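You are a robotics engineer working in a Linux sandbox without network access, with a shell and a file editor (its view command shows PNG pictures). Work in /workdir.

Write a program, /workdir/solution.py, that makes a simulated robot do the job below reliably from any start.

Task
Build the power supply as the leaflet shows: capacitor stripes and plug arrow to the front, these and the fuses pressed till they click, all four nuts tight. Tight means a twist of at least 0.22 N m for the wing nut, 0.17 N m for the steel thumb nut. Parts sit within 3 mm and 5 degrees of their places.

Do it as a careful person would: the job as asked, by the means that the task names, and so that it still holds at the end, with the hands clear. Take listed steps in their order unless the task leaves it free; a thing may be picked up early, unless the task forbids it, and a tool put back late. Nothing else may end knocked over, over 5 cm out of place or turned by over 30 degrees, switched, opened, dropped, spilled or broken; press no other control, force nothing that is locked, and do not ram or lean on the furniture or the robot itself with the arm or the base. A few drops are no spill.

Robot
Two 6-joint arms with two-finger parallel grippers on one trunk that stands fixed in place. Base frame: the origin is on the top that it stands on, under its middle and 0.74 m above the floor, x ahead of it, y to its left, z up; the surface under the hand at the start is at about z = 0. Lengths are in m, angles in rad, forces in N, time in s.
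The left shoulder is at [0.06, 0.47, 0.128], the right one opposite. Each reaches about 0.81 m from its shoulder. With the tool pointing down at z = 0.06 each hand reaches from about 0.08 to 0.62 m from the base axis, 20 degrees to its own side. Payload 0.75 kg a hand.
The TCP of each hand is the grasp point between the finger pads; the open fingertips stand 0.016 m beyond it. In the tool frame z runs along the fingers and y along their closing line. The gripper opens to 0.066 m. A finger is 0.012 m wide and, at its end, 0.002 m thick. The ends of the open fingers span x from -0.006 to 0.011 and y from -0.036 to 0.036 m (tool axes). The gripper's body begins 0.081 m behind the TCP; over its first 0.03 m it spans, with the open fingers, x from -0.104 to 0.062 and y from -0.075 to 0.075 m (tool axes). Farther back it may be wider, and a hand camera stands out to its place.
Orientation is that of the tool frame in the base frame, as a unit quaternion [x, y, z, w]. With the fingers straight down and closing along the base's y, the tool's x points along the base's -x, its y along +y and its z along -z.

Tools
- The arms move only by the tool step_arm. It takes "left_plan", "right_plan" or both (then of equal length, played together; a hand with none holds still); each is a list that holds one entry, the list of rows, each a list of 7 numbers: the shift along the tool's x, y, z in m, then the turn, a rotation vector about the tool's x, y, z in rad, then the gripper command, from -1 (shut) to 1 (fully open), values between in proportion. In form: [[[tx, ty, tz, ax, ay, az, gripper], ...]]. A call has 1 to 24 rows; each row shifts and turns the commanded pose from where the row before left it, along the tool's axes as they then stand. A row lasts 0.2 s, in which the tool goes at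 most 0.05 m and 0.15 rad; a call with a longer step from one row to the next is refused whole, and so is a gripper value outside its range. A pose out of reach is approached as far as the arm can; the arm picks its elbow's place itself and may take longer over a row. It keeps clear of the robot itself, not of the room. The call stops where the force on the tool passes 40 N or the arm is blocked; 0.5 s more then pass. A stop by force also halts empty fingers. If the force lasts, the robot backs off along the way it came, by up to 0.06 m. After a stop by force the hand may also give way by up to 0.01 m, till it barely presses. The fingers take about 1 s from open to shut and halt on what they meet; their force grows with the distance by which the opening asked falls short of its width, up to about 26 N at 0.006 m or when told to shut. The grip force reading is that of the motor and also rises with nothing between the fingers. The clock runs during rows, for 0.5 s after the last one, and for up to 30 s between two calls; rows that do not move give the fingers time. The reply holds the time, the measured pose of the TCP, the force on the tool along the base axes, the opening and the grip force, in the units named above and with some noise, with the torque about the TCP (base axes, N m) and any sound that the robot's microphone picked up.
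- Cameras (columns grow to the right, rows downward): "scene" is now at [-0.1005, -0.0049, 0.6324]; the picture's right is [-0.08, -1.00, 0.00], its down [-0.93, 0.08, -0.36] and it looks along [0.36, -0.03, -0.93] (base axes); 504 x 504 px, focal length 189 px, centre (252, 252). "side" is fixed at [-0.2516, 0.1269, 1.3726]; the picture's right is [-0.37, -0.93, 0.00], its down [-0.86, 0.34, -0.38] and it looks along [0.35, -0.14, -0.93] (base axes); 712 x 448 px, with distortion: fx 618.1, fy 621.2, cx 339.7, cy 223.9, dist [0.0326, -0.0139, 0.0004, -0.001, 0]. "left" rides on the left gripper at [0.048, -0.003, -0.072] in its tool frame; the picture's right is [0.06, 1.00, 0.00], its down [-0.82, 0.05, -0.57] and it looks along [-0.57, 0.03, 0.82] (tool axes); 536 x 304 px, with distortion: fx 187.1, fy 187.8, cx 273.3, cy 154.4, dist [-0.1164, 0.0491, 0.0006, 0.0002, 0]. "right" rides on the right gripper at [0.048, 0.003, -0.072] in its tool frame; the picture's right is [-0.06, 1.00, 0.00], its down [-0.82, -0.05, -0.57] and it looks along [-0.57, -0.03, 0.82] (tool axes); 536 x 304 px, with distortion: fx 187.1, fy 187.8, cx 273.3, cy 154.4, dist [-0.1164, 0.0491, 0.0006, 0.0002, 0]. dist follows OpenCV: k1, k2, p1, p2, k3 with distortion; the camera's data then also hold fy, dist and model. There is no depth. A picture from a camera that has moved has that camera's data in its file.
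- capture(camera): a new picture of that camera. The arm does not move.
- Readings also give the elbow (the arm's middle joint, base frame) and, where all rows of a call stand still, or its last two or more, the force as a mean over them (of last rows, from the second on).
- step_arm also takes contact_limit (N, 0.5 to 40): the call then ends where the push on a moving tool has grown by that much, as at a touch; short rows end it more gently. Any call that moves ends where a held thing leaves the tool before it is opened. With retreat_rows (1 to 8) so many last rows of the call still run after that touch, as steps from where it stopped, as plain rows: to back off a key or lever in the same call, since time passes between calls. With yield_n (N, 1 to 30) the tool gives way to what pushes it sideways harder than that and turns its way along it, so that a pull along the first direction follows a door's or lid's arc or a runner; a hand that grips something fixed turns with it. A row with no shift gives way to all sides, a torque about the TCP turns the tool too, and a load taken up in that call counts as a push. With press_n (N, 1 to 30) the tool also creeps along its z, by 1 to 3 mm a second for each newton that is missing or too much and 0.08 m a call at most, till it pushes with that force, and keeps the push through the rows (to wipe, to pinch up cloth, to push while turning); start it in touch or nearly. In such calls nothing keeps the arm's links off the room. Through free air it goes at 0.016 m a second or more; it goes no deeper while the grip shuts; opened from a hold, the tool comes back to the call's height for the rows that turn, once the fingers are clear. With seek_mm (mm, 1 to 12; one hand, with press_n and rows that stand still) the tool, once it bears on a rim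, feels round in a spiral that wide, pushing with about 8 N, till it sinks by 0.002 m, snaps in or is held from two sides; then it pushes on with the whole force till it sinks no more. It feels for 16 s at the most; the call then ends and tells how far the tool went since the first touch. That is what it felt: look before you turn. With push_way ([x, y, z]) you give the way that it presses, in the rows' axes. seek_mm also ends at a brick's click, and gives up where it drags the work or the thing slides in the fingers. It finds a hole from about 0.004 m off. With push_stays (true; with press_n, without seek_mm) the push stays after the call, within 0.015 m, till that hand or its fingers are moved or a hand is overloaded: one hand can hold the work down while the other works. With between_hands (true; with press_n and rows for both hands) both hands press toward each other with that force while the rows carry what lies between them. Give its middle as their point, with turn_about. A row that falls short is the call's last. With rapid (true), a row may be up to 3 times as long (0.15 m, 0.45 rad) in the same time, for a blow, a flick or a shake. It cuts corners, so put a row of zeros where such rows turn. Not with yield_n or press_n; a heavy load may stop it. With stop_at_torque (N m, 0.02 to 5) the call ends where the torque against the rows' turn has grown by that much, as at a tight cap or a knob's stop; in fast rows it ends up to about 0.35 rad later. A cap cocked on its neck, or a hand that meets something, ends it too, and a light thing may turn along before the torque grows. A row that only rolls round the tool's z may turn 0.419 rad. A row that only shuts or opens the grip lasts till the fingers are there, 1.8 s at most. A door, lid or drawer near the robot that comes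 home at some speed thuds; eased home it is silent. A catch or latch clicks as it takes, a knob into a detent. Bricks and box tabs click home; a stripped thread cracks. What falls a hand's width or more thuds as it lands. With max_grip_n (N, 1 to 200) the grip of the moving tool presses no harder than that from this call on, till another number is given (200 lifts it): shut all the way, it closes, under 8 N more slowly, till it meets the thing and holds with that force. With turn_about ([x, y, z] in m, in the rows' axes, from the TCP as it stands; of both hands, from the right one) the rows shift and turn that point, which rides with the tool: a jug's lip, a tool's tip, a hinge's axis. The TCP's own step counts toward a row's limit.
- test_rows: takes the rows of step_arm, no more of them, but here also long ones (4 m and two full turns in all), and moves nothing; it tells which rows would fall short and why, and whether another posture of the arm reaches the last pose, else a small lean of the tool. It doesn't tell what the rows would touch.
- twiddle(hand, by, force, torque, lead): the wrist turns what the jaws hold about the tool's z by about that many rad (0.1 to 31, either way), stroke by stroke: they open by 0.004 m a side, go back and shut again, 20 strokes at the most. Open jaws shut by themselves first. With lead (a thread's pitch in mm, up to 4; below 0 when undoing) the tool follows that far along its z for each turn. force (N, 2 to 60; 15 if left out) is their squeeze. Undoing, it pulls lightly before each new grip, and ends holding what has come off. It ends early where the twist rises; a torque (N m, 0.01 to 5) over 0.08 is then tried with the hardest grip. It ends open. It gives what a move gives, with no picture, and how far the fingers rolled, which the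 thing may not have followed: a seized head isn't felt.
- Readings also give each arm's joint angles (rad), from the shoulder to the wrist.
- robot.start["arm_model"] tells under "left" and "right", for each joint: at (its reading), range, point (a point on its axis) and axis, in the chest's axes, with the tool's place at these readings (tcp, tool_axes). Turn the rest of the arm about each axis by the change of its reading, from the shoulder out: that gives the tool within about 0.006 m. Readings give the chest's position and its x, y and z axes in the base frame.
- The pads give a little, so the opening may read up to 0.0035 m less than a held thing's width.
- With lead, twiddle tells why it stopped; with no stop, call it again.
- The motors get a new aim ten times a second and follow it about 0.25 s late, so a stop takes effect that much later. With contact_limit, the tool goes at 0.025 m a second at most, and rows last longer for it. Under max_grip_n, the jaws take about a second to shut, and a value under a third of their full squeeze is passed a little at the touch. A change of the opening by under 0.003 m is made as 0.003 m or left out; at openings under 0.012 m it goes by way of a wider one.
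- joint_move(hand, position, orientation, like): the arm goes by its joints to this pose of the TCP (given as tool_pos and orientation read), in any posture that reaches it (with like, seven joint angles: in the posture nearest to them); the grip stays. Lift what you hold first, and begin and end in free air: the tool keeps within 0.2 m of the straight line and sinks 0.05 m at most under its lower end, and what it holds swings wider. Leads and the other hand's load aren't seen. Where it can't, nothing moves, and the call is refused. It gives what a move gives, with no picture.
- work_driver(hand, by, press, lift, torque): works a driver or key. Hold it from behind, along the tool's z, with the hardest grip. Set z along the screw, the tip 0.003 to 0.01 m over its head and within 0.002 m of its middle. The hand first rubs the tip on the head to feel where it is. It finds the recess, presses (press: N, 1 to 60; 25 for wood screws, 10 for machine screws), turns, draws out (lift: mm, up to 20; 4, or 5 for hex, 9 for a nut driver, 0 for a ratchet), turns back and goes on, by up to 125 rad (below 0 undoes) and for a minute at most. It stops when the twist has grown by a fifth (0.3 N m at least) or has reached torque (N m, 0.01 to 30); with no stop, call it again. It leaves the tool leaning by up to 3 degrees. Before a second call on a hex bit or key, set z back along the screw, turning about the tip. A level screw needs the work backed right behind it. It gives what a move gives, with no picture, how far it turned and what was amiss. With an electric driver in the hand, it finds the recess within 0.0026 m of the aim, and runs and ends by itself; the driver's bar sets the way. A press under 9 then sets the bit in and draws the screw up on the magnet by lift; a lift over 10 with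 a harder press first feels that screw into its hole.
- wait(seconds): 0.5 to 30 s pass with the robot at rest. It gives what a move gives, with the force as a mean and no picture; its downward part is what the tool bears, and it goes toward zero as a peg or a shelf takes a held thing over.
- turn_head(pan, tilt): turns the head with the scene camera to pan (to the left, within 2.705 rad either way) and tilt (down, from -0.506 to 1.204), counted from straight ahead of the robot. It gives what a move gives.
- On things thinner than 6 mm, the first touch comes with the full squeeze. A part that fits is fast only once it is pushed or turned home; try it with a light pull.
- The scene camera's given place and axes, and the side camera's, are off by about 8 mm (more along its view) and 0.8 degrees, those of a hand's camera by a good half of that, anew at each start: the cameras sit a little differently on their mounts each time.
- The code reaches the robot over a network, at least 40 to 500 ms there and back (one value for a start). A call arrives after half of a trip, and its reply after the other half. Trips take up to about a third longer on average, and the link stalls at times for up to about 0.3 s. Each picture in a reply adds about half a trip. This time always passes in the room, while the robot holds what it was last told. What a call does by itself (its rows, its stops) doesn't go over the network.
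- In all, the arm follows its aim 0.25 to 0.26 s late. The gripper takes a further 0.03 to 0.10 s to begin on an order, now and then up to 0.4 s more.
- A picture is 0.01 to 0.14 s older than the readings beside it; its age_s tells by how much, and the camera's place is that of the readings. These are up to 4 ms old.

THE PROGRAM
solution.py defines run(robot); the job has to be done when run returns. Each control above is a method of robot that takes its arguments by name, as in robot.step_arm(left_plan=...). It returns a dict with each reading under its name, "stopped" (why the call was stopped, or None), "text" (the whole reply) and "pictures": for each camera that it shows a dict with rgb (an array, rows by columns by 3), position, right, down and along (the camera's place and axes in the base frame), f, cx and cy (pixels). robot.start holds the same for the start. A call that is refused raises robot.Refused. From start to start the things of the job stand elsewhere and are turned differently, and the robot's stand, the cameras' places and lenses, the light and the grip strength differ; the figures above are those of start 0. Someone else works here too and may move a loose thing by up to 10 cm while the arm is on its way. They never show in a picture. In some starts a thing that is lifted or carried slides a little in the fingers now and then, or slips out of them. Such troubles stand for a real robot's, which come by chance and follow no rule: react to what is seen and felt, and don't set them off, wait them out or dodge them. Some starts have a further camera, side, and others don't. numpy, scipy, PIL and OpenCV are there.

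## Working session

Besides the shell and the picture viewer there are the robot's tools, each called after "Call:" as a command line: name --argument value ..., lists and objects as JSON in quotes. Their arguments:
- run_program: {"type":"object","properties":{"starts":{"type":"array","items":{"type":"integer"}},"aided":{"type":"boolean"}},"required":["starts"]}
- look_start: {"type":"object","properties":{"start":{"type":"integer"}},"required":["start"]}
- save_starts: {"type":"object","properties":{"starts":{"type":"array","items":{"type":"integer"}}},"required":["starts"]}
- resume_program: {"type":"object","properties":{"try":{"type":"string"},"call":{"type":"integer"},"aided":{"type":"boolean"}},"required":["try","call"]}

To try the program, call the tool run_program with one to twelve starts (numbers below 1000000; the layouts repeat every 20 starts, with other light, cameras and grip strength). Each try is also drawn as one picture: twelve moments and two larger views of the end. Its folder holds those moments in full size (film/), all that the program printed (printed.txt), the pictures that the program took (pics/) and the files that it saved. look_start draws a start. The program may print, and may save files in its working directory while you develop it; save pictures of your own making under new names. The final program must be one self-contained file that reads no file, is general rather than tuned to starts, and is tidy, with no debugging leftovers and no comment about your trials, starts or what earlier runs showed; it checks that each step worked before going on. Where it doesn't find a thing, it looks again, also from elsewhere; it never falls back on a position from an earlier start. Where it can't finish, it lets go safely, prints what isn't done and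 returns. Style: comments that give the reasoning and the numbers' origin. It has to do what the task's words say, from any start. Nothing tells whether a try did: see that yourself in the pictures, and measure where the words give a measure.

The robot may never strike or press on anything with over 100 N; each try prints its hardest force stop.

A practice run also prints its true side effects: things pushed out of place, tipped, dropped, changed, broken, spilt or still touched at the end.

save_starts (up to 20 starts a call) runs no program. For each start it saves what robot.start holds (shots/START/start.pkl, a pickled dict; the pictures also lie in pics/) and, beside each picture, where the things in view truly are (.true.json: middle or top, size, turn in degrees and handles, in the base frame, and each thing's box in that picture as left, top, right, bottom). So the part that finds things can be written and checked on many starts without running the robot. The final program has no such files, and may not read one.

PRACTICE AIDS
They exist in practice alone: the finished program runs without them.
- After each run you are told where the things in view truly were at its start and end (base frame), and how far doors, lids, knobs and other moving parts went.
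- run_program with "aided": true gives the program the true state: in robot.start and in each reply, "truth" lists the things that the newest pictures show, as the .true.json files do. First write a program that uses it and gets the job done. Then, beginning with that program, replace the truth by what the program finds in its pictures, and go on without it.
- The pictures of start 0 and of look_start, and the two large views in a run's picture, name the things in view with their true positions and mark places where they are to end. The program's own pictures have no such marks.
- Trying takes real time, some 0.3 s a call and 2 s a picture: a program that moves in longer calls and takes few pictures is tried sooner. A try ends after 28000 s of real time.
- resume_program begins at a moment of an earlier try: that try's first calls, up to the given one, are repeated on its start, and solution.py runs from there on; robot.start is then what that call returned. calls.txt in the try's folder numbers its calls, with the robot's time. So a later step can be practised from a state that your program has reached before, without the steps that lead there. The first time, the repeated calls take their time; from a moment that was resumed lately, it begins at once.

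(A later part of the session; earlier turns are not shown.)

```bash
cd /workdir && cat src/a_base.py src/b_shape.py src/c_kinds.py
```

```text
"""Builds the power supply in the leaflet's order.

The arms' readings are off by some mm and degrees, while the holes leave about half a mm of play.
So the hands' cameras measure everything: a model of each part's edges is fitted to the pictures,
and one filter learns from these fits both where the parts are and what the arms' errors are. What
error is left is taken care of by touch: short steps down, and a fresh try where a part stalls.

Every step is checked: a grip by the fingers' opening and a picture, a fit by the depth reached,
a push fit by its click, and a nut by the twist that the wrist bears.
"""
import cv2
import numpy as np
from scipy.spatial.transform import Rotation

# ---------------------------------------------------------------------------------------------
# Poses. Lengths are in mm throughout; only the calls to the robot are in m.
# ---------------------------------------------------------------------------------------------
X, Y, Z = np.eye(3)
DOWN = np.diag([-1.0, 1.0, -1.0])  # fingers straight down, closing along the base's y


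class Failed(Exception):
    """A step that could not be brought to its end."""


def turn(vector):
    return cv2.Rodrigues(np.asarray(vector, float))[0]


def turn_of(matrix):
    return Rotation.from_matrix(matrix).as_rotvec()


def pose(place=(0, 0, 0), axes=np.eye(3)):
    result = np.eye(4)
    result[:3, :3], result[:3, 3] = axes, place
    return result


def inverse(frame):
    return pose(-frame[:3, 3] @ frame[:3, :3], frame[:3, :3].T)


def carry(frame, points):
    """Points given in a frame, in the frame's parent."""
    return np.asarray(points, float) @ frame[:3, :3].T + frame[:3, 3]


def nudged(frame, step):
    """The frame shifted and turned by six numbers along its own axes."""
    return frame @ pose(step[:3], turn(step[3:]))


def raised(frame, height):
    return pose(height * Z) @ frame


def backed(tool, distance):
    return tool @ pose(-distance * Z)


def spun(frame, angle):
    return frame @ pose(axes=turn(Z * angle))


def heading(frame):
    return np.arctan2(frame[1, 0], frame[0, 0])


def wrapped(angle, period=2 * np.pi):
    return (angle + period / 2) % period - period / 2


def length(vectors):
    return np.linalg.norm(vectors, axis=-1)


def unit(vectors):
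    return vectors / (length(vectors)[..., None] + 1e-12)


def dot(a, b):
    return (a * b).sum(-1)


# ---------------------------------------------------------------------------------------------
# What the parts look like.
# ---------------------------------------------------------------------------------------------
# A cue weighs log red, green and blue, so that it does not depend on the exposure. It falls
# from the inner side of an edge to the outer one.
LIGHT = np.array([0.34, 0.33, 0.33])
WARM = np.array([1.0, 0.0, -1.0])  # anything against the blue tray
RED = np.array([1.0, -1.0, 0.0])
GREEN = np.array([-0.3, 1.0, -0.7])
YELLOW = np.array([-0.2, 1.0, -0.8])
# When an edge counts: always, as the outline of a solid's top (its far side, from above) or of its
# foot (the near side), or only when the thing's top or its underside faces the camera.
ANY, FAR, NEAR, TOP, UNDER = (0, 0), (-1, 0), (1, 0), (0, 1), (0, -1)


class Shape:
    """A kind of thing in its own frame (z up): edges to measure it by, solids that hide and block."""

    def __init__(self):
        self.edges = np.zeros((0, 16))  # point, tangent, outward, cue, rod radius, curve number, side
        self.solids = np.zeros((0, 7))  # middle, half sizes, 1 for an upright cylinder / 0 for a box
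        self.curves = 0

    def _curve(self, points, tangent, outward, cue, radius, side):
        rows = np.zeros((len(points), 16))
        rows[:, :3], rows[:, 3:6], rows[:, 6:9] = points, tangent, outward
        rows[:, 9:] = *cue, radius, self.curves, *side
        self.edges = np.vstack([self.edges, rows])
        self.curves += 1

    def line(self, a, b, outward, cue, side=ANY, radius=0.0):
        span = np.subtract(b, a, dtype=float)
        points = np.linspace(a, b, int(3 + length(span) / 4))
        self._curve(points, unit(span), outward, cue, radius, side)

    def rod(self, a, b, radius, cue):
        """The two outlines of a cylinder, which move round it with the view."""
        self.line(a, b, 0, cue, radius=radius)
        self.line(b, a, 0, cue, radius=radius)

    def ring(self, middle, radius, cue, side=ANY):
        angle = np.linspace(0, 2 * np.pi, int(14 + 1.5 * radius), endpoint=False)
        outward = np.c_[np.cos(angle), np.sin(angle), 0 * angle]
        self._curve(middle + radius * outward, np.cross(Z, outward), outward, cue, 0, side)

    def frame(self, middle, half_x, half_y, cue, side=ANY, corner=1.5):
        """A level rectangle, without so many mm at each corner."""
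        for out, along, reach, half in ((X, Y, half_x, half_y), (Y, X, half_y, half_x)):
            for sign in (1, -1):
                centre, run = middle + sign * reach * out, (half - corner) * along
                self.line(centre - run, centre + run, sign * out, cue, side)

    def box(self, x, y, half_x, half_y, low, high, is_round=0):
        row = x, y, (low + high) / 2, half_x, half_y, (high - low) / 2, is_round
        self.solids = np.vstack([self.solids, row])

    def drum(self, x, y, radius, low, high):
        self.box(x, y, radius, radius, low, high, 1)

    def seen_from(self, eye):
        """The edge points, their outward directions across the view and which of them count from this eye."""
        point, tangent, outward = self.edges[:, :3], self.edges[:, 3:6], self.edges[:, 6:9]
        radius, side, ray = self.edges[:, 12:13], self.edges[:, 14:], eye - point
        counts = (side[:, 0] * dot(ray, outward) + side[:, 1]) * ray[..., 2] >= 0
        across = np.cross(tangent, ray)
        outward = unit(across) * np.where(dot(across, outward) < 0, -1, 1)[..., None]
        grazing = np.sqrt(np.maximum(1 - (radius / (length(across)[..., None] + 1e-9)) ** 2, 0.1))
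        return point + outward * radius / grazing, outward, counts


class Kind(Shape):
    """A shape with what is needed to find it and to take it.

    count    how many the leaflet lists
    rests    heights of its origin over the tray's floor: on its holder, if it has one, and off it
    radius   of a circle round it, seen from above
    period   the turn about z after which it looks the same (0 if it is round)
    width    what the fingers span; they close along its y, on the last of its solids
    tips     the height in its frame down to which the fingertips go
    face     the height of the face that it is searched by
    marks    (cue, region, other region, contrast): the cue is that much higher in the first region
    """

    def __init__(self, name, count, rests, radius, period, width, tips, face, marks):
        super().__init__()
        self.name, self.count, self.rests, self.radius, self.period = name, count, rests, radius, period
        self.width, self.tips, self.face, self.marks = width, tips, face, marks

    @property
    def top(self):
        return (self.solids[:, 2] + self.solids[:, 5]).max()


def band(inner, outer):
    return lambda x, y: (np.hypot(x, y) >= inner) & (np.hypot(x, y) <= outer)


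def patch(half_x, half_y, *middles):
    return lambda x, y: np.any([(abs(x - a) <= half_x) & (abs(y - b) <= half_y) for a, b in middles], 0)


# All dimensions below are the kit's own, measured by fitting these edges to close pictures. The
# contrasts are typical ones; a search accepts about half of them.
FLOOR = 5.0  # the tray's floor over the table
BOLTS = [(-37, 72), (37, 72)]  # on the chassis, whose origin is the middle of its plate's top
BOLT_TOP = 40.7
BOARD_PLACE = np.array([0.0, -39.0, 14.0])
CORNERS = [(-53, 53), (53, -53), (53, 53), (-53, -53)]  # the board's holes; the first two get the nuts
STUD_TOPS = [24.0, 24.0, 20.5, 20.5]
BOARD_TOP = 1.8  # on the board, whose origin is the middle of its underside
FUSE_CLIPS = [(-27, 22), (-27, -22)]
CAPACITOR_RINGS = [(30, 22), (30, -22)]
PLUG_SOCKET = (-48, -14)


def chassis_kind():
    sides, middle = patch(60, 6, (0, 126), (0, -126)), patch(60, 8, (0, 98), (0, -98))
    kind = Kind("chassis", 1, [9], 140, np.pi, 0, 0, 0, [
        (WARM, middle, sides, 0.7),
        (WARM, patch(6, 90, (64, 0)), patch(5, 90, (90, 0)), 0.7),
        (LIGHT, patch(60, 100, (0, 0)), sides, 0.5)])
    kind.line((76.6, -88, 0), (76.6, 88, 0), X, WARM, FAR)
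    kind.line((-76.6, -105, 0), (-76.6, 105, 0), -X, LIGHT, FAR)
    kind.line((-76.5, -105, 20.4), (-76.5, 105, 20.4), -X, LIGHT, NEAR)  # the front panel's top
    for sign in (1, -1):
        kind.line((-55, sign * 111.6, 0), (55, sign * 111.6, 0), sign * Y, WARM, FAR)
        kind.line((-55, sign * 112, 0), (55, sign * 112, 0), sign * Y, LIGHT, NEAR)
    posts = [(x, y, BOLT_TOP, 2.75) for x, y in BOLTS]
    posts += [(x, y + BOARD_PLACE[1], top, 2.35) for (x, y), top in zip(CORNERS, STUD_TOPS)]
    for x, y, top, radius in posts:
        kind.rod((x, y, 2), (x, y, top - 4), radius, -LIGHT)
        kind.drum(x, y, radius, 0, top)
    kind.box(0, 0, 76.6, 111.6, -9, 0)
    kind.box(-78, 0, 1.5, 112, -9, 20.4)
    kind.box(-94, -25, 15, 65, -9, 10)  # the display and the controls
    return kind


def board_kind():
    kind = Kind("board", 1, [10, 0], 87, 2 * np.pi, 48, 13, BOARD_TOP, [
        (GREEN, patch(4, 45, (55, 0), (-55, 0)), patch(2, 45, (66, 0), (-66, 0)), 0.5),
        (GREEN, patch(45, 4, (0, 55), (0, -55)), patch(45, 2, (0, 66), (0, -66)), 0.5),
        (LIGHT, patch(18, 36, (-38, 0)), patch(18, 36, (30, 0)), 0.4)])
    kind.frame(1.9 * Z, 60.8, 60.8, GREEN, FAR, 4)
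    kind.frame(1.0 * Z, 60.8, 60.8, GREEN, NEAR, 4)
    for x, y in CORNERS:
        kind.ring(np.array([x, y, 1.6]), 3.1, -GREEN)
    socket = np.array([*PLUG_SOCKET, 8.8])
    kind.frame(socket, 8.8, 14.8, LIGHT)
    kind.frame(socket, 6.4, 12.4, -LIGHT)
    kind.box(*PLUG_SOCKET, 8.8, 14.8, 0, 8.8)
    for x, y in CAPACITOR_RINGS:
        kind.ring(np.array([x, y, 6.3]), 15.2, -GREEN, FAR)
        kind.drum(x, y, 15.2, 0, 6.3)
    for x, y in FUSE_CLIPS:
        for end in (y - 12.5, y + 12.5):
            kind.box(x, end, 6.5, 3, 0, 9.6)
            for sign in (1, -1):
                kind.line((x + sign * 6.5, end - 2, 9.6), (x + sign * 6.5, end + 2, 9.6), sign * X, -GREEN, FAR)
    kind.box(0, 0, 60.8, 60.8, 1, BOARD_TOP)
    kind.box(0, 0, 7, 24, 0, 32)  # the heat sink, by which it is carried
    return kind


def washer_kind(name, radius, cue, contrast):
    outside = band(radius + 2, radius + 6)
    kind = Kind(name, 2, [9, 0], radius, 0, 2 * radius, -4, 3, [
        (cue, band(radius - 6, radius - 2), outside, contrast),
        (cue, band(6, 11), outside, contrast)])
    kind.ring(2.9 * Z, radius, cue, FAR)
    kind.ring(2.0 * Z, radius, cue, NEAR)
    kind.ring(2.9 * Z, 3.5, -cue, NEAR)
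    kind.drum(0, 0, radius - 0.5, 0, 2.9)
    return kind


def transformer_kind():
    kind = Kind("transformer", 2, [0], 29, 0, 58, 7, 27, [
        (RED, band(16, 24), band(5, 11), 0.7),
        (RED, band(16, 24), band(36, 42), 1.0)])
    kind.ring(27.1 * Z, 3.66, -LIGHT)
    kind.ring(27.1 * Z, 12.9, -WARM)
    kind.ring(25.7 * Z, 27.6, WARM, FAR)
    kind.ring(20.1 * Z, 29.1, RED, NEAR)  # copper over the yellow band
    kind.drum(0, 0, 29, 0, 20)
    kind.drum(0, 0, 25, 0, 25.7)
    return kind


def wing_nut_kind():
    """Its wings lie along its x. It is taken by the hub: fingers that slide off the wings' ends undo it."""
    tray = patch(8, 3, (0, 12), (0, -12))
    kind = Kind("wing nut", 2, [0], 17, np.pi, 13.6, 3, 9, [
        (LIGHT, band(3.8, 6), band(0, 2.2), 1.0),
        (WARM, band(3.8, 6), tray, 0.6),
        (WARM, patch(4, 1.5, (12, 0), (-12, 0)), tray, 0.35)])
    kind.ring(8.9 * Z, 3.03, -LIGHT)
    kind.ring(8.9 * Z, 6.8, WARM, FAR)
    for end in (1, -1):
        for sign in (1, -1):
            kind.line((end * 8, sign * 1.45, 10.5), (end * 11, sign * 1.45, 15.5), sign * Y, WARM)
            kind.line((end * 12, sign * 1.45, 16.7), (end * 15, sign * 1.45, 16.7), sign * Y, WARM)
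        kind.box(end * 14.3, 0, 2.7, 1.45, 9, 16.7)
        kind.box(end * 9, 0, 2.7, 1.45, 3, 10)
    kind.drum(0, 0, 6.8, 0, 8.9)
    return kind


def spacer_kind():
    kind = Kind("spacer", 4, [0], 6.5, 0, 13, 2.5, 14, [
        (LIGHT, band(3.5, 5.7), band(0, 2), 1.0),
        (LIGHT, band(3.5, 5.7), band(8, 11), 0.6)])
    kind.ring(14 * Z, 2.8, -LIGHT)
    kind.ring(14 * Z, 6.55, WARM, FAR)
    kind.ring(0.2 * Z, 6.55, WARM, NEAR)
    kind.drum(0, 0, 6.5, 0, 14)
    return kind


def thumb_nut_kind():
    kind = Kind("thumb nut", 2, [0], 12, 0, 24, 3, 14, [
        (LIGHT, band(4, 10), band(0, 1.8), 1.0),
        (WARM, band(8, 10.5), band(14, 18), 0.6)])
    kind.ring(14 * Z, 2.52, -LIGHT)
    kind.ring(14 * Z, 11.6, WARM)
    kind.drum(0, 0, 11.6, 0, 14)
    return kind


def fuse_kind():
    glass, beside = patch(8, 2, (0, 0)), patch(7, 1.5, (0, 6), (0, -6))
    kind = Kind("fuse", 2, [11, 3], 16, np.pi, 6, -4.5, 1, [
        (LIGHT, glass, beside, 0.45),
        (WARM, glass, beside, 0.5),
        (GREEN, glass, beside, 0.16),  # unlike its pink cradle
        (LIGHT, patch(2, 2, (13, 0), (-13, 0)), patch(2, 2, (20, 0), (-20, 0)), 0.5)])
    kind.rod((-15, 0, 0), (15, 0, 0), 2.8, LIGHT)
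    for sign in (1, -1):
        for end, side in ((15.9, FAR), (16.5, NEAR)):  # the near end shows its face, and so looks longer
            kind.line((sign * end, -1.2, 2.8), (sign * end, 1.2, 2.8), sign * X, LIGHT, side)
    kind.box(0, 0, 15.9, 2, -3, 2)
    return kind


def capacitor_kind():
    """Its stripe is on its -x side, so it is the right way round when it lies along the board's axes."""
    kind = Kind("capacitor", 2, [0], 12.5, 2 * np.pi, 25, 24, 40, [
        (LIGHT, band(0, 8.5), band(10.5, 12.2), 0.7),
        (WARM, band(0, 8.5), band(10.5, 12.2), 0.6),
        (LIGHT, patch(1, 2.5, (-11, 0)), band(10.5, 12.2), 0.6)])
    kind.ring(40 * Z, 9.65, LIGHT)
    kind.ring(39.5 * Z, 12.3, -LIGHT, FAR)
    kind.rod((0, 0, 9), (0, 0, 37), 12.3, -LIGHT)
    for sign in (1, -1):
        kind.line((-11.2, sign * 5.45, 9), (-11.2, sign * 5.45, 35), sign * Y, WARM)
    kind.drum(0, 0, 12.3, 0, 39.5)
    return kind


def plug_kind():
    """Its arrow points along its -x."""
    body = patch(4, 2, (0, 8.5), (0, -8.5))
    kind = Kind("plug", 1, [0], 13.5, 2 * np.pi, 24, 10, 22, [
        (RED, body, band(19, 23), 1.0),
        (RED, body, patch(2, 1.5, (1, 0)), 0.6),
        (RED, patch(1, 1, (-3, 3.2), (-3, -3.2)), patch(1, 1, (2.7, 3), (2.7, -3)), 0.45)])
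    kind.frame(22 * Z, 5.7, 11.75, RED, FAR)
    kind.frame(0.4 * Z, 5.7, 11.75, RED, NEAR)
    arrow = np.array([[-4.5, 0, 22], [3.85, -5, 22], [3.85, 5, 22]])
    for a, b in zip(arrow, np.roll(arrow, -1, 0)):
        kind.line(a + 0.15 * (b - a), b - 0.15 * (b - a), unit(np.cross(b - a, Z)), -RED)
    kind.box(0, 0, 5.7, 11.75, 0, 22)
    return kind


def fallen_kind(upright, cue, contrast, drums, rings):
    """A round part in any attitude, with its origin in its middle. It is searched as a mere blot."""
    half = upright.face / 2
    radius = np.hypot(upright.radius, half)
    kind = Kind(upright.name, 1, [half], radius, 0, upright.width, -4.5, 0, [
        (cue, band(0, 0.6 * radius), band(radius + 2, radius + 7), contrast)])
    for size, low, high in drums:
        kind.ring((high - half) * Z, size, cue, FAR)
        kind.ring((low - half) * Z, size, cue, NEAR)
        kind.rod((low - half + 1) * Z, (high - half - 1) * Z, size, cue)
        kind.drum(0, 0, size, low - half, high - half)
    for height, *ring in rings:
        kind.ring((height - half) * Z, *ring)
    return kind


CHASSIS, BOARD, TRANSFORMER = chassis_kind(), board_kind(), transformer_kind()
PAD, DISC = washer_kind("pad", 26, RED, 1.2), washer_kind("clamp disc", 23, YELLOW, 0.9)
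WING_NUT, THUMB_NUT, SPACER = wing_nut_kind(), thumb_nut_kind(), spacer_kind()
FUSE, CAPACITOR, PLUG = fuse_kind(), capacitor_kind(), plug_kind()
# The parts that tip over when they fall; the others land as they were held, or have no wrong side.
FALLEN = {
    THUMB_NUT: fallen_kind(THUMB_NUT, WARM, 0.6, [(5.5, 0, 4.3), (11.6, 4.3, 14)], [
        (14, 2.5, -LIGHT, TOP), (0, 2.5, -LIGHT, UNDER), (14, 11.6, LIGHT, TOP), (4.3, 11.6, LIGHT, UNDER)]),
    SPACER: fallen_kind(SPACER, WARM, 0.6, [(6.5, 0, 14)], [(14, 2.8, -LIGHT, TOP), (0, 2.8, -LIGHT, UNDER)]),
    CAPACITOR: fallen_kind(CAPACITOR, -Y, 0.4, [(12.3, 0, 40)], [(40, 9.65, LIGHT, TOP)])}
# The most telling kinds are searched first, and their places are then ruled out for the others.
LOOSE_KINDS = [BOARD, TRANSFORMER, PAD, DISC, PLUG, THUMB_NUT, CAPACITOR, WING_NUT, SPACER, FUSE]

# A finger as its hand's camera sees it, in the tool's frame with y counted from its inner face.
FINGER_OUTLINE = np.array([[-34, 9, -66], [-19.7, 5.3, -30.7], [-1.8, 0.4, 17.1], [6.6, 1.5, 18.2],
                           [14.3, 17.8, -18], [20.5, 25, -36], [22, 90, -36], [-34, 90, -66]])
TIP = 16.0  # the fingertips stand so far beyond the TCP
```

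```bash
cd /workdir && cat src/d_view.py src/e_arm.py
```

```text
# ---------------------------------------------------------------------------------------------
# Pictures.
# ---------------------------------------------------------------------------------------------
class View:
    """One picture with its lens; a hand's picture also keeps the arm's state."""

    def __init__(self, picture, arm=None):
        self.rgb = picture["rgb"].astype(np.float32)
        self.focal = np.array([picture["f"], picture.get("fy", picture["f"])])
        self.centre = np.array([picture["cx"], picture["cy"]]) - 0.5  # pixel middles are whole numbers
        self.bend = picture.get("dist", np.zeros(5))
        axes = np.array([picture["right"], picture["down"], picture["along"]]).T
        self.told = pose(1000 * np.asarray(picture["position"]), turn(turn_of(axes)))
        self.arm, self.fingers = arm, None
        if arm:
            self.joints, self.opening = arm.joints, arm.opening

    def locate(self):
        """Takes the joints from the camera's told place, which is newer than the last readings."""
        self.joints = self.arm.solve(self.told @ inverse(self.arm.told_mount), self.joints, true=False)
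        self.fingers = None

    def pixels(self, points):
        """Where points of the camera's frame lie in the picture (OpenCV's lens model)."""
        k1, k2, p1, p2, k3 = self.bend
        depth = np.maximum(points[..., 2], 1.0)
        x, y = points[..., 0] / depth, points[..., 1] / depth
        r = x * x + y * y
        gain = 1 + r * (k1 + r * (k2 + r * k3))
        bent = [x * gain + 2 * p1 * x * y + p2 * (r + 2 * x * x), y * gain + p1 * (r + 2 * y * y) + 2 * p2 * x * y]
        return np.stack(bent, -1) * self.focal + self.centre

    def colours(self, pixels):
        grid = np.clip(pixels, -9, 9999).astype(np.float32)
        return np.maximum(cv2.remap(self.rgb, grid, None, cv2.INTER_CUBIC, borderMode=cv2.BORDER_REPLICATE), 0)

    def blackness(self, pixels):
        """1 in and beside wide black patches, which mostly are the robot's own arms, and else 0."""
        wide = cv2.erode((self.rgb.max(2) < 55).astype(np.uint8), np.ones((5, 5)))
        return cv2.remap(cv2.dilate(wide, np.ones((13, 13))), pixels.astype(np.float32), None, cv2.INTER_NEAREST)

    @staticmethod
    def _cell(points):
        """A cell of a 900 x 600 raster without lens bend, in which the fingers' edges are straight."""
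        return np.round(points[..., :2] / np.maximum(points[..., 2:], 1.0) * 200 + (450, 300)).astype(np.int32)

    def shows(self, points, pixels):
        """Which points of the camera's frame are inside the picture and clear of the fingers."""
        size = np.array(self.rgb.shape[1::-1])
        clear = (points[..., 2] > 15) & (pixels > 3).all(-1) & (pixels < size - 4).all(-1)
        if self.arm:
            if self.fingers is None:
                self.fingers = np.zeros((600, 900), np.uint8)
                for sign in (1, -1):
                    outline = (FINGER_OUTLINE + Y * self.opening / 2) * (1, sign, 1)
                    corners = [self._cell(carry(inverse(self.arm.mount()), outline))]
                    cv2.fillPoly(self.fingers, corners, 1)
                    cv2.polylines(self.fingers, corners, True, 1, 5)  # the blur reaches 2 px farther
            cell = np.clip(self._cell(points), 0, (899, 599))
            clear &= self.fingers[cell[..., 1], cell[..., 0]] == 0
        return clear

    def edge_offsets(self, pixels, normals, cues, reach):
        """Per point, how far along its normal the edge with its cue lies, and whether there is one."""
        steps = np.arange(-reach - 2.5, reach + 2.51, 0.5)
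        strip = self.colours(pixels[:, None] + normals[:, None] * steps[:, None])
        cue = dot(np.log(strip + 12), cues[:, None])  # 12 grey levels keep the grain of black in bounds
        fall = cue[:, 3:-7] - cue[:, 7:-3]
        sharp = length(strip[:, 4:-6] - strip[:, 6:-4])
        merit = np.maximum(fall, 0) * np.sqrt(sharp) * np.exp(-0.5 * (steps[5:-5] / reach) ** 2)
        best, each = merit.argmax(1), np.arange(len(pixels))
        # To a fraction of a pixel: the centroid of the slope of the colour that changes there.
        near = strip[each[:, None], best[:, None] + np.arange(1, 10)]
        slope = dot(near[:, :-2] - near[:, 2:], unit(near[:, 2] - near[:, 6])[:, None])
        weight = np.maximum(slope - 0.4 * slope.max(1, keepdims=True), 0) + 1e-9
        offset = steps[best + 5] + weight @ np.arange(-1.5, 1.6, 0.5) / weight.sum(1)
        return offset, (fall[each, best] > 0.09) & (slope.max(1) > 7)

    def edge_strengths(self, pixels, normals):
        """Per point, from -1 to 1, how much more the colour changes along its normal than across it.

        This needs no cue, so it also serves where the background is unknown and metal mirrors it.
        """
        ways = np.stack([normals, normals[:, ::-1] * (1, -1)], 1)
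        ahead, behind = (np.log(self.colours(pixels[:, None] + sign * 0.9 * ways) + 12) for sign in (1, -1))
        along, across = length(ahead - behind).T
        return (along - across) / (along + across + 0.4)

# ---------------------------------------------------------------------------------------------
# The arms.
# ---------------------------------------------------------------------------------------------
MOVING = [0, 1, 3, 4, 5, 6]  # the third of the seven readings is not a joint
# What makes the true hand differ from the read one, with its likely size: the zeros of the six
# joints, the shift and turn of the camera on its mount, and the shift and tilt of the arm's foot.
ERROR_SPREAD = np.array([0.015, 0.008, 0.006, 0.04, 0.04, 0.04, 4, 4, 6, 0.006, 0.006, 0.006,
                         8, 4, 3, 0.006, 0.006, 0.0001])
STIFFNESS = np.array([290, 290, 240, 100, 100, 30.0])  # N m / rad, from force readings against lag
SCATTER = np.array([1.3, 1.9, 2.6, 1.9, 3.4, 2.0]) / 1000  # rad, of where each joint stops after like moves


class Arm:
    """Moves the true tool, given what is known of the errors, in spite of the joints' friction."""

    def __init__(self, robot, hand):
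        self.robot, self.hand = robot, hand
        start, model = robot.start, robot.start["arm_model"][hand]
        chest = pose(1000 * np.array(start["chest position"]), turn(turn_of(np.transpose(start["chest axes"]))))
        self.zero, self.limits = np.array(model["at"])[MOVING], np.array(model["range"])[MOVING]
        self.points = carry(chest, 1000 * np.array(model["point"])[MOVING])
        self.axes = unit(np.array(model["axis"])[MOVING]) @ chest[:3, :3].T
        self.end = chest @ pose(1000 * np.array(model["tcp"]), turn(turn_of(np.transpose(model["tool_axes"]))))
        self.clockwise = np.sign(self.axes[5] @ self.end[:3, 2])  # the way of the last joint that tightens a nut
        self.errors = np.zeros(18)
        self.slot = None  # where its errors lie in the world's covariance
        self.joints = self.zero.copy()
        self.aim = None  # the commanded joints; the robot doesn't tell them
        self.friction = np.ones(6)  # relative to the typical one
        self.sense = np.zeros(6)  # the way each joint was last driven
        self.lag_doubt = np.diag(np.repeat([0, 0.25 ** 2], 6))  # covariance of commanded pose and friction
        self.push = 0.0  # N, with which the tool is to bear down; below 0 for a load
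        self.grip = 1.0
        self.first_rows = []  # to be played ahead of the next move
        self.clicked = False  # set by a click that is heard
        self.mounts = []
        self.read(start)
        self.lose_aim()

    # Kinematics

    def chain(self, joints):
        """The tool's pose, the joints' axes and points on them, without errors."""
        axes, points, frame = np.zeros((6, 3)), np.zeros((6, 3)), np.eye(4)
        for i, (axis, point) in enumerate(zip(self.axes, self.points)):
            axes[i], points[i] = frame[:3, :3] @ axis, carry(frame, point)
            spin = turn(axis * (joints[i] - self.zero[i]))
            frame = frame @ pose(point - spin @ point, spin)
        return frame @ self.end, axes, points

    def foot(self):
        tilt, shoulder = turn(self.errors[15:]), self.points[1]
        return pose(shoulder - tilt @ shoulder + self.errors[12:15], tilt)

    def tool(self, joints=None):
        """The true pose of the tool at these readings of the joints, or at the present ones."""
        return self.foot() @ self.chain((self.joints if joints is None else joints) + self.errors[:6])[0]

    def mount(self):
        """The true pose of the camera in the tool's frame."""
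        told = self.told_mount
        return pose(told[:3, 3] + self.errors[6:9], turn(self.errors[9:12]) @ told[:3, :3])

    def jacobian(self, joints, point):
        """The shift of a point that rides on the tool, and the tool's turn, per turn of each joint."""
        _, axes, points = self.chain(joints + self.errors[:6])
        axes = axes @ self.foot()[:3, :3].T
        return np.vstack([np.cross(axes, point - carry(self.foot(), points)).T, axes.T])

    def error_jacobian(self, joints, point):
        """The same for a point that rides on the camera, per change of each of the 18 errors."""
        tool, none = self.tool(joints), np.zeros((3, 3))
        axes, eye = tool[:3, :3], carry(tool, self.mount()[:3, 3])
        return np.hstack([self.jacobian(joints, point), np.block([
            [axes, np.cross(axes.T, point - eye).T, np.eye(3), np.cross(np.eye(3), point - self.points[1]).T],
            [none, axes, none, np.eye(3)]])])

    def solve(self, target, joints, true=True):
        """The joint readings, near the given ones, that bring the true (or the read) tool to a pose."""
        offsets = self.errors[:6] if true else 0
        target = inverse(self.foot()) @ target if true else target
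        joints = joints + offsets
        for _ in range(40):
            frame, axes, points = self.chain(joints)
            miss = np.r_[target[:3, 3] - frame[:3, 3], turn_of(target[:3, :3] @ frame[:3, :3].T)]
            step = np.linalg.solve(np.vstack([np.cross(axes, frame[:3, 3] - points).T, axes.T]), miss)
            joints = joints + step / max(1, abs(step).max() / 0.4)
            if abs(step).max() < 1e-4:
                return joints - offsets
        raise Failed(f"out of the {self.hand} arm's reach")

    def posture(self, target):
        """The joints for a pose, with the wrist's roll wound into its range."""
        joints = self.solve(target, self.joints)
        joints[5] = wrapped(joints[5])
        if (joints < self.limits[:, 0] + 0.06).any() or (joints > self.limits[:, 1] - 0.06).any():
            raise Failed(f"out of the {self.hand} arm's reach")
        return joints

    # Readings

    def read(self, reply):
        def get(name):
            return np.array(reply[f"{self.hand}_{name}"], float)

        self.reply = self.listen(reply)
        self.told = pose(1000 * get("tool_pos"), Rotation.from_quat(get("orientation")).as_matrix())
        # The angles are rounded to 1 mrad, half a mm at the tool; the tool's pose refines them.
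        coarse = get("joint angles")[MOVING]
        frame, axes, points = self.chain(coarse)
        weight = np.repeat([1 / 0.05, 1 / 0.0008], 3)
        slope = np.vstack([np.cross(axes, frame[:3, 3] - points).T, axes.T]) * weight[:, None]
        miss = np.r_[self.told[:3, 3] - frame[:3, 3], turn_of(self.told[:3, :3] @ frame[:3, :3].T)] * weight
        self.joints = coarse + np.linalg.solve(slope.T @ slope + np.eye(6) / 0.0004 ** 2, slope.T @ miss)
        self.force = get("mean force" if f"{self.hand}_mean force" in reply else "contact_force")
        self.torque = get("torque")
        self.opening = 1000 * float(get("grip_width"))

    def listen(self, reply):
        self.clicked |= any(sound in str(reply.get("heard")) for sound in ("snap", "click"))
        return reply

    def touches(self):
        """Whether the tool bears on something. On the way down through free air, friction reads as 1 to 3 N."""
        return self.force[2] - min(self.push, 0) > 3.5

    def tugs(self):
        """Whether the tool pulls at something. On the way up through free air, friction reads as 1 to 5 N."""
        return self.force[2] - min(self.push, 0) < -6.0

    def wound(self):
        """How far the wrist is rolled from the middle of its range, the way that tightens a nut."""
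        return self.clockwise * self.joints[5]

    def look(self):
        view = View(self.listen(self.robot.capture(camera=self.hand))["pictures"][self.hand], self)
        # The camera's told place on the hand: readings are rounded, so all pictures so far are averaged.
        self.mounts.append(inverse(self.told) @ view.told)
        if len(self.mounts) <= SURVEY_VIEWS:
            mean = np.mean(self.mounts, 0)
            self.told_mount = pose(mean[:3, 3], turn(turn_of(mean[:3, :3])))
        return view

    # Motion

    def lag(self, joints):
        """How far each joint's command leads it (rad): for the sag, and for the friction against either way.

        Both were fitted to readings in free air. The shoulder's grow with the weight's lever, for
        which the reaches of elbow and wrist stand.
        """
        frame, axes, points = self.chain(joints)
        lever = (points[2] + points[4] - 2 * points[1]) @ np.cross(axes[1], Z) / 1000
        sag = np.array([0, 3.3 - 28.6 * lever, -4, 0, 0, 0])
        sag -= self.push * np.cross(axes, frame[:3, 3] - points)[:, 2] / STIFFNESS
        return sag / 1000, np.array([2.5, 5.2 + 13.7 * lever, 6.3, 1.8, 3.9, 2.6]) / 1000

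    def command(self, joints, sense):
        sag, friction = self.lag(joints)
        return joints + sag + friction * self.friction * sense

    def send(self, aims, rest=0):
        """Plays commanded joints, one per row, then so many still rows. Tells whether all were played."""
        rows, last = [], self.chain(self.aim)[0]
        for aim in aims:
            frame = self.chain(aim)[0]
            step = inverse(last) @ frame
            shift, spin = step[:3, 3], turn_of(step[:3, :3])
            parts = int(max(length(shift) / 49, length(spin) / 0.149)) + 1  # a row's limits
            for part in range(parts):
                rows.append([*(shift / parts / 1000) @ turn(spin * part / parts), *spin / parts, self.grip])
            last, self.aim = frame, aim.copy()
        return self.play(rows + [[0, 0, 0, 0, 0, 0, self.grip]] * rest)

    def play(self, rows, **options):
        rows, self.first_rows = self.first_rows + rows, []
        for first in range(0, len(rows), 24):
            plan = [[float(number) for number in row] for row in rows[first:first + 24]]
            self.read(self.robot.step_arm(**{f"{self.hand}_plan": [plan]}, **options))
            if self.reply["stopped"] or "out of reach" in self.reply["text"]:
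                self.lose_aim()
                return False
        return True

    def lose_aim(self):
        """After a stop the robot commands about the pose that it is in."""
        self.sense = np.zeros(6)
        self.aim = self.command(self.joints, self.sense)
        slope = self.jacobian(self.joints, np.zeros(3)) * (0.002, 0.01, 0.006, 0.003, 0.005, 0.005)
        self.lag_doubt[:6, :6] += slope @ slope.T

    def follow(self, path, rest=0):
        """Drives the joints along a path. Each command leads by the friction against the way ahead."""
        path = np.array([self.joints, *path])
        senses, sense = [], self.sense
        for i in range(1, len(path)):
            ahead = path[min(i + 1, len(path) - 1)] - path[max(i - 2, 0)]
            sense = np.where(abs(ahead) > 0.0012, np.sign(ahead), 0.5 * sense)
            senses.append(sense)
        aims = [self.command(joints, sense) for joints, sense in zip(path[1:], senses)]
        if abs(senses[0] - self.sense)[1:3].max() > 0.6:
            # The big joints' slack is taken up first, or the wrist would swing out before they start.
            aims.insert(0, self.command(path[0], 0.8 * senses[0]))
        self.sense = sense
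        done = self.send(aims, rest)
        if done and self.push <= 0 and not self.touches():
            self.learn(path)
        return done

    def learn(self, path):
        """Corrects aim and friction by where the joints came to rest (a Kalman filter).

        Rows are steps from the last commanded pose, so an error in that pose stays one rigid shift and turn.
        """
        twist = self.jacobian(self.joints, np.zeros(3))
        drift = twist * (0.0006 + 0.002 * min(abs(path[-1] - path[0])[:5].max(), 1))
        self.lag_doubt[:6, :6] += drift @ drift.T
        friction = self.lag(self.joints)[1]
        driven = (([self.joints, path[-1]] - path[0]) * self.sense > 0.004).any(0) & (abs(self.sense) == 1)
        miss = self.aim - self.command(self.joints, self.sense)
        slope = np.hstack([np.linalg.inv(twist), np.diag(friction * self.sense)])
        expected = slope @ self.lag_doubt @ slope.T + np.diag((SCATTER + ~driven * friction) ** 2)
        gain = self.lag_doubt @ slope.T @ np.linalg.inv(expected)
        self.lag_doubt -= gain @ expected @ gain.T
        self.aim -= slope[:, :6] @ gain[:6] @ miss
        self.friction = np.clip(self.friction + gain[6:] @ miss, 0.4, 2)

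    def path(self, targets, step):
        """Joints along straight lines through true tool poses, so many mm apart."""
        path = [self.joints]
        for target in targets:
            first, last = path[-1], self.posture(target)
            start = self.tool(first)[:3, 3]
            count = int(max(length(target[:3, 3] - start) / step, length(last - first) / 0.135)) + 1
            for share in np.arange(1, count) / count:
                guess = first + share * (last - first)
                between = pose(start + share * (target[:3, 3] - start), self.tool(guess)[:3, :3])
                path.append(self.solve(between, guess))
            path.append(last)
        return path[1:]

    def move(self, *targets, step=35, rest=0):
        return self.follow(self.path(targets, step), rest)

    def roll(self, angle, pace=0.4, rest=0, **options):
        """Turns the last joint alone, above 0 clockwise from above. Tells whether it went all the way."""
        count = int(abs(angle) / pace) + 1
        self.aim[5] += self.clockwise * angle
        return self.play([[0, 0, 0, 0, 0, step, self.grip] for step in [angle / count] * count + [0] * rest], **options)

    def relax(self, rest=0):
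        """Takes the lead out of the command, so that the tool bears on nothing and gives way to all sides."""
        self.push, self.sense = 0.0, np.zeros(6)
        return self.send([self.command(self.joints, self.sense)], rest)

    def set_opening(self, opening, wait=True):
        """Takes effect with the next move, which may wait for the fingers."""
        self.grip = float(np.clip(opening / 33 - 1, -1, 1))
        self.first_rows = [[0, 0, 0, 0, 0, 0, self.grip]] * wait
```

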